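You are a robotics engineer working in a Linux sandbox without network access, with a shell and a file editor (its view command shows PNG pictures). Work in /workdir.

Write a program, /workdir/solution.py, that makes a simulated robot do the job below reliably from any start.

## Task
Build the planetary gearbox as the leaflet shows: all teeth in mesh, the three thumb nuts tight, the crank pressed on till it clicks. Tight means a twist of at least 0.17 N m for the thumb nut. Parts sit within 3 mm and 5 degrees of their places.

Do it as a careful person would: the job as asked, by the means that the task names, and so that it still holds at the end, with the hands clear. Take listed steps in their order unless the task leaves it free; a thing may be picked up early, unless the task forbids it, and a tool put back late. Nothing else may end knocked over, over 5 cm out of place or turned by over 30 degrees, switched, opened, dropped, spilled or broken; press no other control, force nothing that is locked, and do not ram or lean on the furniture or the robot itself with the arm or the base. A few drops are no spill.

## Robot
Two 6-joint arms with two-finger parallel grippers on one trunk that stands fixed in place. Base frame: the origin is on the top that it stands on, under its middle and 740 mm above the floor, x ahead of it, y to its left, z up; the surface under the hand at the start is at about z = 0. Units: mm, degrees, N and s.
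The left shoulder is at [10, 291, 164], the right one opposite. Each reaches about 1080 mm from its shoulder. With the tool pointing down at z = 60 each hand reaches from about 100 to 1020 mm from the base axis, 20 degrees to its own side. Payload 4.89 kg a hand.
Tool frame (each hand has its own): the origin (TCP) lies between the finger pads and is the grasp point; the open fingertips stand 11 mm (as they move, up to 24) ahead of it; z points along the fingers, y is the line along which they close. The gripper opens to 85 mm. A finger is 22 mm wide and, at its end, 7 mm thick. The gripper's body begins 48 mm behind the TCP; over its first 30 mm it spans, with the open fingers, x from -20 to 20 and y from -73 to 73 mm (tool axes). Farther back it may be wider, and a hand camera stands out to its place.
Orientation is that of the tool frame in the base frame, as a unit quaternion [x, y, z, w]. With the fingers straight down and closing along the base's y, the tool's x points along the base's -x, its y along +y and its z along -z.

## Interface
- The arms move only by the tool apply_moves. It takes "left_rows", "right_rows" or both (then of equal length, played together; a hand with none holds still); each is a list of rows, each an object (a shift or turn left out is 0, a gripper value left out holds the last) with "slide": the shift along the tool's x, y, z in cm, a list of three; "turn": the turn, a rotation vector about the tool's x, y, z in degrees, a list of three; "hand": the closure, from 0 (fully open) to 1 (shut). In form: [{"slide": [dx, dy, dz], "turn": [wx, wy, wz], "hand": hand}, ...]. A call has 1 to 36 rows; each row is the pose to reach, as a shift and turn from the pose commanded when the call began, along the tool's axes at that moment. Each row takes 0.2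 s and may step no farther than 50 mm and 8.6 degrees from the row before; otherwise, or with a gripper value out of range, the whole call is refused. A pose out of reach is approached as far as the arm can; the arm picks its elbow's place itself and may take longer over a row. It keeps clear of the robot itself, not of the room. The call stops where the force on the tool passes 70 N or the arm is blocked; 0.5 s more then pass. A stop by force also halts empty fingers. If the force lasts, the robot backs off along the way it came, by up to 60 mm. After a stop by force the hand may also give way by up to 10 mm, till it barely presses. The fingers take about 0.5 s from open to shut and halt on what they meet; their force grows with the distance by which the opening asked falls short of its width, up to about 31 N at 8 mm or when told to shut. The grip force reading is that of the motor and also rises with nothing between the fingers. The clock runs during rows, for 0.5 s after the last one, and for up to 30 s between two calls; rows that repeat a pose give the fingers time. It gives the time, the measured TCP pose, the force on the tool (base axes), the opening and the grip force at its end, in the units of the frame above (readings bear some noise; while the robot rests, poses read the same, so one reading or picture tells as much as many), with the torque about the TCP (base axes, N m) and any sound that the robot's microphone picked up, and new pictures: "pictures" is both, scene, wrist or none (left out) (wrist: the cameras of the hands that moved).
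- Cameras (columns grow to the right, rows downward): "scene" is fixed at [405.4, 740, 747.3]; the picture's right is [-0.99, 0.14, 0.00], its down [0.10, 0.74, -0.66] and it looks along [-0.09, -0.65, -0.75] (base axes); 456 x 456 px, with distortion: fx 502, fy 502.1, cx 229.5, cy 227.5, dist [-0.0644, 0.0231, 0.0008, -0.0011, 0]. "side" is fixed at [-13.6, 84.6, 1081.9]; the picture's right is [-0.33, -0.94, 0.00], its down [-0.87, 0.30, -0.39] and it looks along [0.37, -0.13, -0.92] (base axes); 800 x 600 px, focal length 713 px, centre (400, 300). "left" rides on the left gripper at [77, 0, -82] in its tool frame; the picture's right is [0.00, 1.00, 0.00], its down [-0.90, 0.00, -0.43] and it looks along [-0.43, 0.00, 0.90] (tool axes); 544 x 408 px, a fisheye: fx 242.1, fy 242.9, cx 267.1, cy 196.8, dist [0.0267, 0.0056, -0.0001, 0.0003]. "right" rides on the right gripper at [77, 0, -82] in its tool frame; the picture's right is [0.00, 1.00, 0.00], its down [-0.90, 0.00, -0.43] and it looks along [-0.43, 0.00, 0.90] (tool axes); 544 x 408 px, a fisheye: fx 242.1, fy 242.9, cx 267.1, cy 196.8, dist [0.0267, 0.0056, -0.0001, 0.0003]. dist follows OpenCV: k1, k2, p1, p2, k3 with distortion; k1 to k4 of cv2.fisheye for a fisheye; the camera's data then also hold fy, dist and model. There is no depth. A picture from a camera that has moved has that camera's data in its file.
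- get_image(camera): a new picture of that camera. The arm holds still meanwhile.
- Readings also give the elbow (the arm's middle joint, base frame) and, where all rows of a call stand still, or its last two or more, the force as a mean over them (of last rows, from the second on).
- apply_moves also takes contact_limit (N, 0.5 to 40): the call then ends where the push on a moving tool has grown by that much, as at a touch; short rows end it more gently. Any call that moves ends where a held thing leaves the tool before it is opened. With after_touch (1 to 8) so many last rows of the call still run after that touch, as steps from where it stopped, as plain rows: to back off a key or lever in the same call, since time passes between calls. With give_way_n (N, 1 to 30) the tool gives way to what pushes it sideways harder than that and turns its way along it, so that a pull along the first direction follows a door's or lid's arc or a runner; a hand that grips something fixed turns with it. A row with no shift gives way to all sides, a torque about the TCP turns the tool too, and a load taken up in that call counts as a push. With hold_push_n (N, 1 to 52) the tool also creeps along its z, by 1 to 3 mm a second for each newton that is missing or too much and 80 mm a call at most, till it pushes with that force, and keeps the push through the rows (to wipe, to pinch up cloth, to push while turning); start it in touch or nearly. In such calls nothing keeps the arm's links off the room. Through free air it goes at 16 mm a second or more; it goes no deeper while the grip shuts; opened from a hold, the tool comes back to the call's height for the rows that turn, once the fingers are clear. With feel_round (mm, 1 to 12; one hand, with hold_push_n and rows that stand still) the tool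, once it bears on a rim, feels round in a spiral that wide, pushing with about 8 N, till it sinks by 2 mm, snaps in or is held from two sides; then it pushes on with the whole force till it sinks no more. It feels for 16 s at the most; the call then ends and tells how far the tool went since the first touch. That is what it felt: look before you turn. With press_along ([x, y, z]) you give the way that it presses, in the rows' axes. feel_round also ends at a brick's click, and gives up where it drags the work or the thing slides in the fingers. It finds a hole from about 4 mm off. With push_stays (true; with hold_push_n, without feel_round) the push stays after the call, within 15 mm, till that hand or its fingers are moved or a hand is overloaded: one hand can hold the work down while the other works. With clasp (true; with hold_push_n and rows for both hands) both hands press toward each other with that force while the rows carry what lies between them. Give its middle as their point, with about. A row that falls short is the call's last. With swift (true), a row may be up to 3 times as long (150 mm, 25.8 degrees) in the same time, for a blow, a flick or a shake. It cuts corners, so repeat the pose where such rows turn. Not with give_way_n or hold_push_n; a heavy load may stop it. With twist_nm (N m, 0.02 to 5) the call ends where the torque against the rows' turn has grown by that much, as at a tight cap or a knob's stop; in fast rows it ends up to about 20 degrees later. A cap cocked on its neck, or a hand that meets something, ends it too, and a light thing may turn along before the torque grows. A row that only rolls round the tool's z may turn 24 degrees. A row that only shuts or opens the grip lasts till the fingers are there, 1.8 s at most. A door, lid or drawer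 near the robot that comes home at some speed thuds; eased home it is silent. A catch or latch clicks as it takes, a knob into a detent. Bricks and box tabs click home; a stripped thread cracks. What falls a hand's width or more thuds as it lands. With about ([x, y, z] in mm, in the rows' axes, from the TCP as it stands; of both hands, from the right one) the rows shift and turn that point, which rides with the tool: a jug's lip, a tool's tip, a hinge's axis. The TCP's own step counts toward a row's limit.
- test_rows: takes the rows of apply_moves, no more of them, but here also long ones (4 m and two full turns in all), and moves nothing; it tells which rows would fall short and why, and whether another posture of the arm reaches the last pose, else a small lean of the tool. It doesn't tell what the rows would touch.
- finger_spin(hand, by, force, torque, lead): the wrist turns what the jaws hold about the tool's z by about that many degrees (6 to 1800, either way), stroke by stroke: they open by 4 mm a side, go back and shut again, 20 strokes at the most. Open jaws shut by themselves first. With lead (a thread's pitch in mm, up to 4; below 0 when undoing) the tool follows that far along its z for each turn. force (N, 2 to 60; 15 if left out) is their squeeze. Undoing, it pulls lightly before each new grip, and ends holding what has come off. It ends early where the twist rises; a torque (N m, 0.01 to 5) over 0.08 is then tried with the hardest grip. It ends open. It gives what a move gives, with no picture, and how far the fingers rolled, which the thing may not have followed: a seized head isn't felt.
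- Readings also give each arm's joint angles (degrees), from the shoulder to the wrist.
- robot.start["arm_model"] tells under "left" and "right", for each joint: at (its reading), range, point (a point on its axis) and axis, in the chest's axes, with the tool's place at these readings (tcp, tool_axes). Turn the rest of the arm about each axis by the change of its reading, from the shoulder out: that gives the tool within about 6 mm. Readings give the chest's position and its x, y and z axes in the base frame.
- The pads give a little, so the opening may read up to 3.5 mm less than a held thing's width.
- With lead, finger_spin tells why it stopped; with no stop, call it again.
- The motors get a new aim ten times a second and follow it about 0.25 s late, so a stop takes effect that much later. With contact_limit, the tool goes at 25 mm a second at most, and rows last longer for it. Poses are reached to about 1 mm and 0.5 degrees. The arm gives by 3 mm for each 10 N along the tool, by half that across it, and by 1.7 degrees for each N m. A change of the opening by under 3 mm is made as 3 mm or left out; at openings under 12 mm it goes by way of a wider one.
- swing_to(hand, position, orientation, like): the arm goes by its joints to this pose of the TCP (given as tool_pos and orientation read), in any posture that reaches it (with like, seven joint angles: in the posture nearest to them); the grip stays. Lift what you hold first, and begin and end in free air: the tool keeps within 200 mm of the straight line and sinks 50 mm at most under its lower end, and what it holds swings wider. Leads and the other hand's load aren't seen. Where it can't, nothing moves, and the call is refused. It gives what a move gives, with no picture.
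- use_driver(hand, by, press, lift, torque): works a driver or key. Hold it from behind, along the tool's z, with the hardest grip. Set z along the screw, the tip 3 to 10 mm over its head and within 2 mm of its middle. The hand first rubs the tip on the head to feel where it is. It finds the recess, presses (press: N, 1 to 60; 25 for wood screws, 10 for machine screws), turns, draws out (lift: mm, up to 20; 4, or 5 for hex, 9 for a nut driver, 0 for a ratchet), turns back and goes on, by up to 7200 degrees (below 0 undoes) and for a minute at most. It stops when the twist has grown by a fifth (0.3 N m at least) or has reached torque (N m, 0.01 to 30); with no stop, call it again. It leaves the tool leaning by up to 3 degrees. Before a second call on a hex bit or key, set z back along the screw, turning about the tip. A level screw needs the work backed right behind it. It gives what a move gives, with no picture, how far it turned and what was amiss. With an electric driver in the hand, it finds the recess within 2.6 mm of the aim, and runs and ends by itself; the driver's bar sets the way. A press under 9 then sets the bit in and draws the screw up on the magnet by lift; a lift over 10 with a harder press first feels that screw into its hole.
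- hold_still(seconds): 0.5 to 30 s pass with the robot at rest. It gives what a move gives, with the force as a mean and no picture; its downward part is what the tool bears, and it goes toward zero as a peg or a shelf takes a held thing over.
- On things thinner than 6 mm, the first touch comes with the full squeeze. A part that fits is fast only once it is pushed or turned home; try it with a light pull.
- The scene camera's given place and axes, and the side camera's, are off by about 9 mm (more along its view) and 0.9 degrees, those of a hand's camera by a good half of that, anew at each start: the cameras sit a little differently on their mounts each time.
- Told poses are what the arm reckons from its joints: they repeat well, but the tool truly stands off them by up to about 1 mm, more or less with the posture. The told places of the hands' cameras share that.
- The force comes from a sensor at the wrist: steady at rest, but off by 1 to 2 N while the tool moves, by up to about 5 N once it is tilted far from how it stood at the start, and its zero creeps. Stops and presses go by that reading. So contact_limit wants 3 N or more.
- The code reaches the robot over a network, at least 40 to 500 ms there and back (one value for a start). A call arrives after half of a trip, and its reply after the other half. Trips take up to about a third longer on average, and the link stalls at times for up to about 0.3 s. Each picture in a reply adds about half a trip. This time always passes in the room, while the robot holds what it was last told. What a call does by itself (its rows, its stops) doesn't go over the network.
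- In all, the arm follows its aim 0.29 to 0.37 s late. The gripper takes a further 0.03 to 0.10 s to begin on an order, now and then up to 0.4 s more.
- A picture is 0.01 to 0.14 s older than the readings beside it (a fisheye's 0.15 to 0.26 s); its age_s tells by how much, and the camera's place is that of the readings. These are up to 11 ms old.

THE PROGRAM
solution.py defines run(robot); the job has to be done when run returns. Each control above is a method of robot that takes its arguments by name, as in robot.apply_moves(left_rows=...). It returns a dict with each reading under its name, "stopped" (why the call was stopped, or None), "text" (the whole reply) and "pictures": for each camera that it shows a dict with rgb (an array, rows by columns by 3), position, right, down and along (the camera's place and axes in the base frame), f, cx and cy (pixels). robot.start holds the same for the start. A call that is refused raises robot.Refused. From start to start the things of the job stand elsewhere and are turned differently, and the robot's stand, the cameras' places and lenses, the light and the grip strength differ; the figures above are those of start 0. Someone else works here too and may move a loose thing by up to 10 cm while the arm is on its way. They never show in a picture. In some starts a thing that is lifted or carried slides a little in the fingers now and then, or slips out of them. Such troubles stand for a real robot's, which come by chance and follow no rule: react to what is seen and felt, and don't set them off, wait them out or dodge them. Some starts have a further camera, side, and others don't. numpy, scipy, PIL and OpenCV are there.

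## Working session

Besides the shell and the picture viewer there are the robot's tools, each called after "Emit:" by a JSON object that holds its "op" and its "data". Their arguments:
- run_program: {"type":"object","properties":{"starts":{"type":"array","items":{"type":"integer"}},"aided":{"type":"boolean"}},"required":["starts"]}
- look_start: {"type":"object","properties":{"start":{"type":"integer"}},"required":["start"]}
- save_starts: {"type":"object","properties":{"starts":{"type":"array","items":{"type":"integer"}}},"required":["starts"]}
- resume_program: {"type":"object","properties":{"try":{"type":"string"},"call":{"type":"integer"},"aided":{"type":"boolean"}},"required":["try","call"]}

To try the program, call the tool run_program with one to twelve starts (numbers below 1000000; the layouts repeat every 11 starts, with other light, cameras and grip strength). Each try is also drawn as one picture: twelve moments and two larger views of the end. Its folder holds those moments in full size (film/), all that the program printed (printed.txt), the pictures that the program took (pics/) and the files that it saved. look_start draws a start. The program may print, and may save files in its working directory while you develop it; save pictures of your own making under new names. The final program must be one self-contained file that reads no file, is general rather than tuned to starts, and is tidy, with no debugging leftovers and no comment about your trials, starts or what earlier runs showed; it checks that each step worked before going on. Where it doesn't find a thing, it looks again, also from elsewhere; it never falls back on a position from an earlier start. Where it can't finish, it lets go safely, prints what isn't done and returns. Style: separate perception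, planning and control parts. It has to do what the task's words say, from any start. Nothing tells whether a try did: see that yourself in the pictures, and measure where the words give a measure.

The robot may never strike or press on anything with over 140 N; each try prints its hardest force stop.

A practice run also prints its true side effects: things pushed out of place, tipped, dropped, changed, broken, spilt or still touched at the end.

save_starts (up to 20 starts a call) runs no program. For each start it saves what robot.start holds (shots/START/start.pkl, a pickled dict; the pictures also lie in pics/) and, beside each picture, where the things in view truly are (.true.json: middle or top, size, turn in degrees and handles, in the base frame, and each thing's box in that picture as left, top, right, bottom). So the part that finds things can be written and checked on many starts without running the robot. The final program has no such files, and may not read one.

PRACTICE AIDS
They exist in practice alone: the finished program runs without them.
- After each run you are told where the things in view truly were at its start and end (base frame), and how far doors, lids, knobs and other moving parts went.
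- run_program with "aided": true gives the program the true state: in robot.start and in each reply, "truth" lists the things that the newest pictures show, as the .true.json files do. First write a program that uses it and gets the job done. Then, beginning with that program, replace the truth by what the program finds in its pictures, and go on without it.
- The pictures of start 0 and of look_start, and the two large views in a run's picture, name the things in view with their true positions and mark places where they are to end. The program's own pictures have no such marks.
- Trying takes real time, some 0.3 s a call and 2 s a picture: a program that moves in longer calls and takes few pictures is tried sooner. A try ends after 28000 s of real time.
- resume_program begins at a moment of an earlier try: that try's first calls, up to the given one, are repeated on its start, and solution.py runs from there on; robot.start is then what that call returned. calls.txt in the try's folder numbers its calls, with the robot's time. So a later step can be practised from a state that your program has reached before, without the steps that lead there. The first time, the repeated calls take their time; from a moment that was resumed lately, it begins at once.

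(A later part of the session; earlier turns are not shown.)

View /workdir/dev/v/a.png

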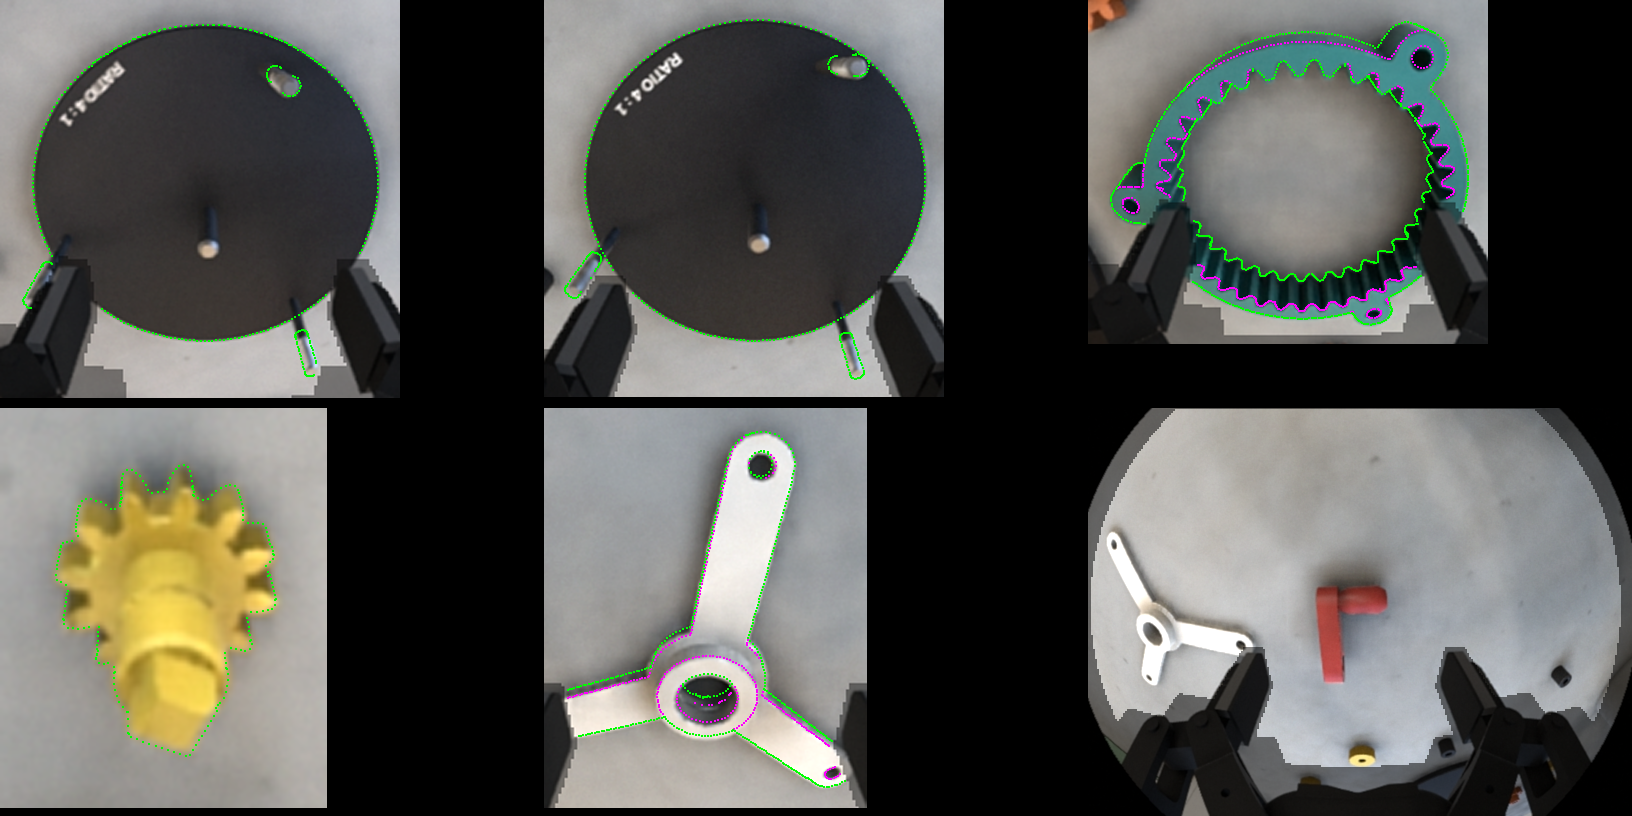

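```bash
cd /workdir; ls -la . dev dev/src runs; cat dev/src/a_geometry.py dev/src/b_models.py
```

```text
.:
total 40
drwxr-xr-x  7 agent agent 4096 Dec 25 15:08 .
drwxr-xr-x 22 root  root  4096 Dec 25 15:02 ..
drwxr-xr-x  4 agent agent 4096 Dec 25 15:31 dev
drwxr-xr-x  2 agent agent 4096 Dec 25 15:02 pics
drwxr-xr-x  7 agent agent 4096 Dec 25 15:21 runs
drwxr-xr-x 22 agent agent 4096 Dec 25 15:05 shots
-rw-r--r--  1 agent agent 5022 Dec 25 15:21 solution.py
drwxr-xr-x  3 agent agent 4096 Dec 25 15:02 start0

dev:
total 56
drwxr-xr-x 4 agent agent 4096 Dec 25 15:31 .
drwxr-xr-x 7 agent agent 4096 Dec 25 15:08 ..
-rw-r--r-- 1 agent agent 8503 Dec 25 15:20 core0.py
-rw-r--r-- 1 agent agent 4989 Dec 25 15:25 dims.py
-rw-r--r-- 1 agent agent 1459 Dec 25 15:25 dims2.py
-rw-r--r-- 1 agent agent 2457 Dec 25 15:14 lib0.py
-rw-r--r-- 1 agent agent 1092 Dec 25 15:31 load.py
drwxr-xr-x 2 agent agent 4096 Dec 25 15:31 src
-rw-r--r-- 1 agent agent 1576 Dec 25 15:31 t1.py
drwxr-xr-x 2 agent agent 4096 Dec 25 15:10 v
-rw-r--r-- 1 agent agent 1671 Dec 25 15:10 vis.py

dev/src:
total 44
drwxr-xr-x 2 agent agent  4096 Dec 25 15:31 .
drwxr-xr-x 4 agent agent  4096 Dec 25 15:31 ..
-rw-r--r-- 1 agent agent  3289 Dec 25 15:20 a_geometry.py
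-rw-r--r-- 1 agent agent  9193 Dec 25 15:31 b_models.py
-rw-r--r-- 1 agent agent 17526 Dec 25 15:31 c_perception.py

runs:
total 28
drwxr-xr-x 7 agent agent 4096 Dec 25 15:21 .
drwxr-xr-x 7 agent agent 4096 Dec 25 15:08 ..
drwxr-xr-x 4 agent agent 4096 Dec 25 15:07 002_start0
drwxr-xr-x 4 agent agent 4096 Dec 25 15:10 003_start0
drwxr-xr-x 4 agent agent 4096 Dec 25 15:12 004_start0
drwxr-xr-x 4 agent agent 4096 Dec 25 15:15 005_start0
drwxr-xr-x 4 agent agent 4096 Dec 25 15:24 006_start6
"""Builds the planetary gearbox with two arms, using the hand cameras and the wrist force sensors.

Parts of this file, in order: geometry, part models, perception, planning, control, the job.
Units are mm, degrees and N. A pose is a 4 x 4 matrix in the robot's base frame unless stated otherwise.
"""
import copy
import itertools
from dataclasses import dataclass, field

import cv2
import numpy as np
from scipy import ndimage
from scipy.optimize import least_squares
from scipy.spatial.transform import Rotation

# ======================================================================================================
# Geometry
# ======================================================================================================

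HANDS = ('left', 'right')
UP = np.array([0.0, 0.0, 1.0])


def pose(position=(0, 0, 0), turn=(0, 0, 0)):
    """Pose from a position and a rotation vector in degrees."""
    result = np.eye(4)
    result[:3, :3] = Rotation.from_rotvec(np.array(turn, float), degrees=True).as_matrix()
    result[:3, 3] = position
    return result


def upright(x, y, z=0.0, yaw=0.0):
    return pose((x, y, z), (0, 0, yaw))


def tool_down(position, yaw=0.0, lean=0.0):
    """Tool pose with the fingers down. The camera looks toward `yaw`; `lean` tips the fingers that way."""
    return upright(*position, yaw) @ pose(turn=(0, 180 - lean, 0))


def inverse(frame):
    result = np.eye(4)
    result[:3, :3] = frame[:3, :3].T
    result[:3, 3] = -frame[:3, :3].T @ frame[:3, 3]
    return result


def transform(frame, points):
    return np.asarray(points, float) @ frame[:3, :3].T + frame[:3, 3]


def shifted(frame, shift):
    """The pose moved along the axes of the frame that it is given in."""
    result = frame.copy()
    result[:3, 3] += shift
    return result


def at_height(frame, z):
    return shifted(frame, (0, 0, z - frame[2, 3]))


def turned_about(frame, point, turn):
    """The pose turned by a rotation vector about a fixed point."""
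    return pose(point, turn) @ pose(-np.asarray(point, float)) @ frame


def turn_of(frame):
    return Rotation.from_matrix(frame[:3, :3]).as_rotvec(degrees=True)


def bearing(vector):
    return float(np.degrees(np.arctan2(vector[1], vector[0])))


def heading(angle):
    angle = np.radians(angle)
    return np.stack([np.cos(angle), np.sin(angle), np.zeros_like(angle)], -1)


def yaw_of(frame):
    return bearing(frame[:3, 0])


def tool_yaw(tool):
    return bearing(tool[:3, 1]) - 90.0


def tilt_of(frame):
    return float(np.degrees(np.arccos(np.clip(frame[2, 2], -1, 1))))


def wrap(angle, period=360.0):
    return (angle + period / 2) % period - period / 2


def flat_distance(a, b):
    return float(np.hypot(a[0] - b[0], a[1] - b[1]))


def unit(vectors):
    return vectors / np.maximum(np.linalg.norm(vectors, axis=-1, keepdims=True), 1e-9)


def ramp(values, low, high):
    return np.clip((values - low) / (high - low), 0.0, 1.0)


def box_crossing(origin, directions, low, high):
    """Distances at which rays enter and leave a box; a ray misses where it leaves before it enters."""
    safe = np.where(np.abs(directions) < 1e-9, 1e-9, directions)
    a, b = (low - origin) / safe, (high - origin) / safe
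    return np.maximum(np.minimum(a, b).max(-1), 0.0), np.maximum(a, b).min(-1)


# ======================================================================================================
# Part models
# ======================================================================================================

def circle(radius, centre=(0, 0), count=48):
    return radius * heading(np.arange(count) * 360.0 / count)[:, :2] + np.asarray(centre)[:2]


def bar(length, start_radius, end_radius, angle=0.0):
    """Outline of a round-ended arm that runs from the origin toward `angle`."""
    taper = np.degrees(np.arcsin((start_radius - end_radius) / length))
    nose = end_radius * heading(np.linspace(taper - 90, 90 - taper, 24)) + (length, 0, 0)
    tail = start_radius * heading(np.linspace(90 - taper, 270 + taper, 24))
    return transform(upright(0, 0, 0, angle), np.vstack([nose, tail]))[:, :2]


def toothed(count, flank):
    """Outline with `count` teeth, one along x; `flank` lists (radius, half width) from root to tip."""
    radius, half_width = np.array(flank, float).T
    angle = np.degrees(np.arcsin(half_width / radius))
    angles = np.concatenate([-angle, angle[::-1]]) + 360.0 / count * np.arange(count)[:, None]
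    return (np.concatenate([radius, radius[::-1]])[None, :, None] * heading(angles))[..., :2].reshape(-1, 2)


def square(half_side, angle=0.0):
    return half_side * np.sqrt(2) * heading(angle + 45.0 + 90.0 * np.arange(4))[:, :2]


class Solid:
    """Upright prisms (outline, bottom, top) less holes, kept as a height map and as points on their edges."""
    CELL = 0.2

    def __init__(self, prisms, holes=(), spacing=1.0):
        edges = [self._edges(*prism, spacing) for prism in [*prisms, *holes]]
        self.points, self.along, self.corners, self.on_top = (np.concatenate(part) for part in zip(*edges))
        self.low, self.high = self.points.min(0) - (1, 1, 0), self.points.max(0) + (1, 1, 0)
        self.heights = np.full(np.ceil((self.high - self.low)[1::-1] / self.CELL).astype(int) + 1, -1, np.float32)
        layers = [(outline, top) for outline, _, top in sorted(prisms, key=lambda prism: prism[2])]
        for outline, height in layers + [(outline, -1) for outline, _, _ in holes]:
            cells = np.round((outline - self.low[:2]) / self.CELL * 16).astype(np.int32)
            cv2.fillPoly(self.heights, [cells], float(height), shift=4)
        self.skin = self._skin(spacing)

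    @staticmethod
    def _edges(outline, bottom, top, spacing):
        """Points on both rims and on the upright lines, their directions, the sides that meet at each upright
        line, and which points lie on the top rim."""
        sides = np.roll(outline, -1, 0) - outline
        counts = np.maximum(np.round(np.linalg.norm(sides, axis=1) / spacing), 1).astype(int)
        index = np.repeat(np.arange(len(outline)), counts)
        share = np.concatenate([(np.arange(count) + 0.5) / count for count in counts])
        rim = outline[index] + share[:, None] * sides[index]
        levels = np.linspace(bottom, top, 2 * max(1, int((top - bottom) / spacing / 1.5)) + 1)[1::2]
        walls = np.c_[np.repeat(outline, len(levels), 0), np.tile(levels, len(outline))]
        points = np.vstack([np.c_[rim, np.full(len(rim), z)] for z in (top, bottom)] + [walls])
        along = np.vstack([np.c_[unit(sides[index]), np.zeros(len(rim))]] * 2 + [np.tile(UP, (len(walls), 1))])
        corners = np.vstack([np.zeros((2 * len(rim), 4)),
                             np.repeat(np.c_[sides, np.roll(sides, 1, 0)], len(levels), 0)])
        return points, along, corners, np.arange(len(points)) < len(rim)

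    def _skin(self, spacing):
        """Points all over the surface."""
        stride = round(spacing / self.CELL)
        levels = np.linspace(self.low[2] + 0.01, self.high[2] - 0.01, int((self.high - self.low)[2] / spacing) + 2)
        filled = self.heights[::stride, ::stride, None] > levels
        row, column, level = np.nonzero(filled & ~ndimage.binary_erosion(filled))
        return np.c_[self.low[:2] + np.c_[column, row] * stride * self.CELL, levels[level]]

    def hit(self, origin, directions):
        """Distance along each ray to the solid, infinite where the ray misses it."""
        near, far = box_crossing(origin, directions, self.low, self.high)
        result = np.full(len(directions), np.inf)
        crossing = np.flatnonzero(near < far)
        if len(crossing):
            span = (far - near)[crossing, None]
            steps = np.linspace(0.002, 0.998, int(np.clip(span.max() / 0.5, 8, 120)))
            depth = (near[crossing, None] + span * steps).astype(np.float32)
            x, y, z = (np.float32(origin[k]) + depth * directions[crossing, k, None].astype(np.float32)
                       for k in range(3))
            rows = np.clip(((y - self.low[1]) / self.CELL + 0.5).astype(int), 0, self.heights.shape[0] - 1)
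            columns = np.clip(((x - self.low[0]) / self.CELL + 0.5).astype(int), 0, self.heights.shape[1] - 1)
            inside = self.heights[rows, columns] > z
            found = inside.any(1)
            result[crossing[found]] = depth[found, inside[found].argmax(1)]
        return result


@dataclass(eq=False)
class Kind:
    """A sort of part. Its frame has the origin under its bore and z up, as it sits in the gearbox."""
    name: str
    count: int
    colour: object          # a hue in degrees, or 'dark', 'black', 'white' or 'steel'
    solid: Solid
    period: float           # turn about z after which it looks the same; 0 for a round part
    area: tuple             # least and greatest area that it covers in a picture, in square mm
    creases: bool = False   # whether the rims of its top faces stand out against its own walls


@dataclass(eq=False)
class Thing:
    kind: Kind
    pose: np.ndarray
    mounted: bool = False

    @property
    def centre(self):
        return transform(self.pose, self.kind.solid.skin.mean(0))


PLATE_RADIUS, PLATE_TOP = 82.0, 8.0
STUD_CIRCLE, STUD_TOP = 69.5, 58.0
STUD_ANGLES = (90.0, 210.0, 330.0)
PIN_CIRCLE = 36.0
PIN_ANGLES = (30.0, 150.0, 270.0)
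STUD_PLACES = STUD_CIRCLE * heading(np.array(STUD_ANGLES))
PIN_PLACES = PIN_CIRCLE * heading(np.array(PIN_ANGLES))
TOOTH_PITCH = 30.0
GEAR_OUTLINE = toothed(12, [(14.8, 2.25), (17.0, 2.25), (19.0, 1.6), (20.4, 0.7)])

BASE = Kind('base', 1, 'dark', Solid([(circle(81.8, count=120), 4.0, 7.8)], spacing=2.0), 0, (14000, 30000))
STUDS = Kind('studs', 1, 'steel', Solid([(circle(3.0, place, 24), 34.0, 57.5) for place in STUD_PLACES]), 120, (0, 0))
RING = Kind('ring gear', 1, 180.0, Solid(
    [(circle(63.1, count=120), 0.3, 19.8)] + [(bar(STUD_CIRCLE, 8.7, 8.7, angle), 0.3, 19.8) for angle in STUD_ANGLES],
    [(toothed(36, [(52.4, 3.5), (54.9, 2.35), (57.4, 1.0)]), 0.3, 19.8)]
    + [(circle(3.6, place, 20), 0.3, 19.8) for place in STUD_PLACES]), 120, (2200, 11000), creases=True)
CARRIER = Kind('planet carrier', 1, 265.0, Solid(
    [(circle(17.2), 0.3, 7.8)] + [(bar(PIN_CIRCLE, 9.9, 9.9, angle), 0.3, 7.8) for angle in PIN_ANGLES]
    + [(circle(4.85, place, 24), 7.8, 27.0) for place in PIN_PLACES]), 120, (1200, 4500))
PLANET = Kind('planet gear', 3, 20.0, Solid([(GEAR_OUTLINE, 0.4, 11.5), (circle(9.95), 11.5, 23.5)]), 30, (500, 1900))
SUN = Kind('sun gear', 1, 51.0, Solid(
    [(GEAR_OUTLINE, 0.4, 11.4), (circle(8.9), 11.4, 40.5), (square(5.0, 45.0), 40.5, 50.7)]), 90, (650, 2400))
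SPACER = Kind('spacer', 3, 'black', Solid([(circle(7.4), 0.4, 14.4)], spacing=0.8), 0, (90, 400))
BRIDGE = Kind('bearing bridge', 1, 'white', Solid(
    [(circle(19.0), 0.3, 5.8), (circle(15.5), 5.8, 13.7)]
    + [(bar(STUD_CIRCLE, 8.7, 8.7, angle), 0.3, 5.8) for angle in STUD_ANGLES],
    [(circle(9.4), 0.3, 13.7)] + [(circle(3.6, place, 20), 0.3, 5.8) for place in STUD_PLACES]),
    120, (2000, 6000), creases=True)
NUT = Kind('thumb nut', 3, 42.0, Solid([(circle(11.65), 3.1, 12.8)], spacing=0.8), 0, (220, 700))
CRANK = Kind('crank', 1, 0.0, Solid(
    [(bar(37.8, 11.8, 7.85), 0.5, 11.4), (circle(6.85, (37.8, 0), 24), 11.4, 35.2)],
    [(square(5.55, 45.0), 0.5, 11.4)]), 360, (500, 1900))
LOOSE_KINDS = (RING, CARRIER, PLANET, SUN, SPACER, BRIDGE, NUT, CRANK)

# The leaflet leans back from its lower edge. Its frame: origin in the middle of that edge, x toward its back.
LEAFLET_WIDTH, LEAFLET_DEPTH, LEAFLET_HEIGHT = 420.0, 193.0, 265.0


def fingertip_reach(opening):
    """How far the fingertips stand ahead of the TCP; the fingers swing forward as they close."""
    return 11.0 + np.sqrt(57.15 ** 2 - (opening / 2 - 4.9) ** 2) - 43.0 - (85.0 - opening) / 85.0 * 0.9


def gripper_boxes(opening):
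    """The fingertips, the finger links and the body as boxes (low corner, high corner) in the tool frame."""
    half, tip = opening / 2, fingertip_reach(opening)
    finger = [((-11.0, half, tip - 38.0), (11.0, half + 7.5, tip)),
              ((-14.0, half, tip - 56.0), (14.0, half + 21.0, tip - 36.0)),
              ((-20.0, half / 2, -78.0), (20.0, max(half + 31.0, 62.0), tip - 52.0))]
    mirrored = [((low[0], -high[1], low[2]), (high[0], -low[1], high[2])) for low, high in finger]
    body = [((-20.0, -44.0, -78.0), (20.0, 44.0, -48.0)), ((-38.0, -62.0, -140.0), (38.0, 62.0, -72.0))]
    return np.array(finger + mirrored + body)
```

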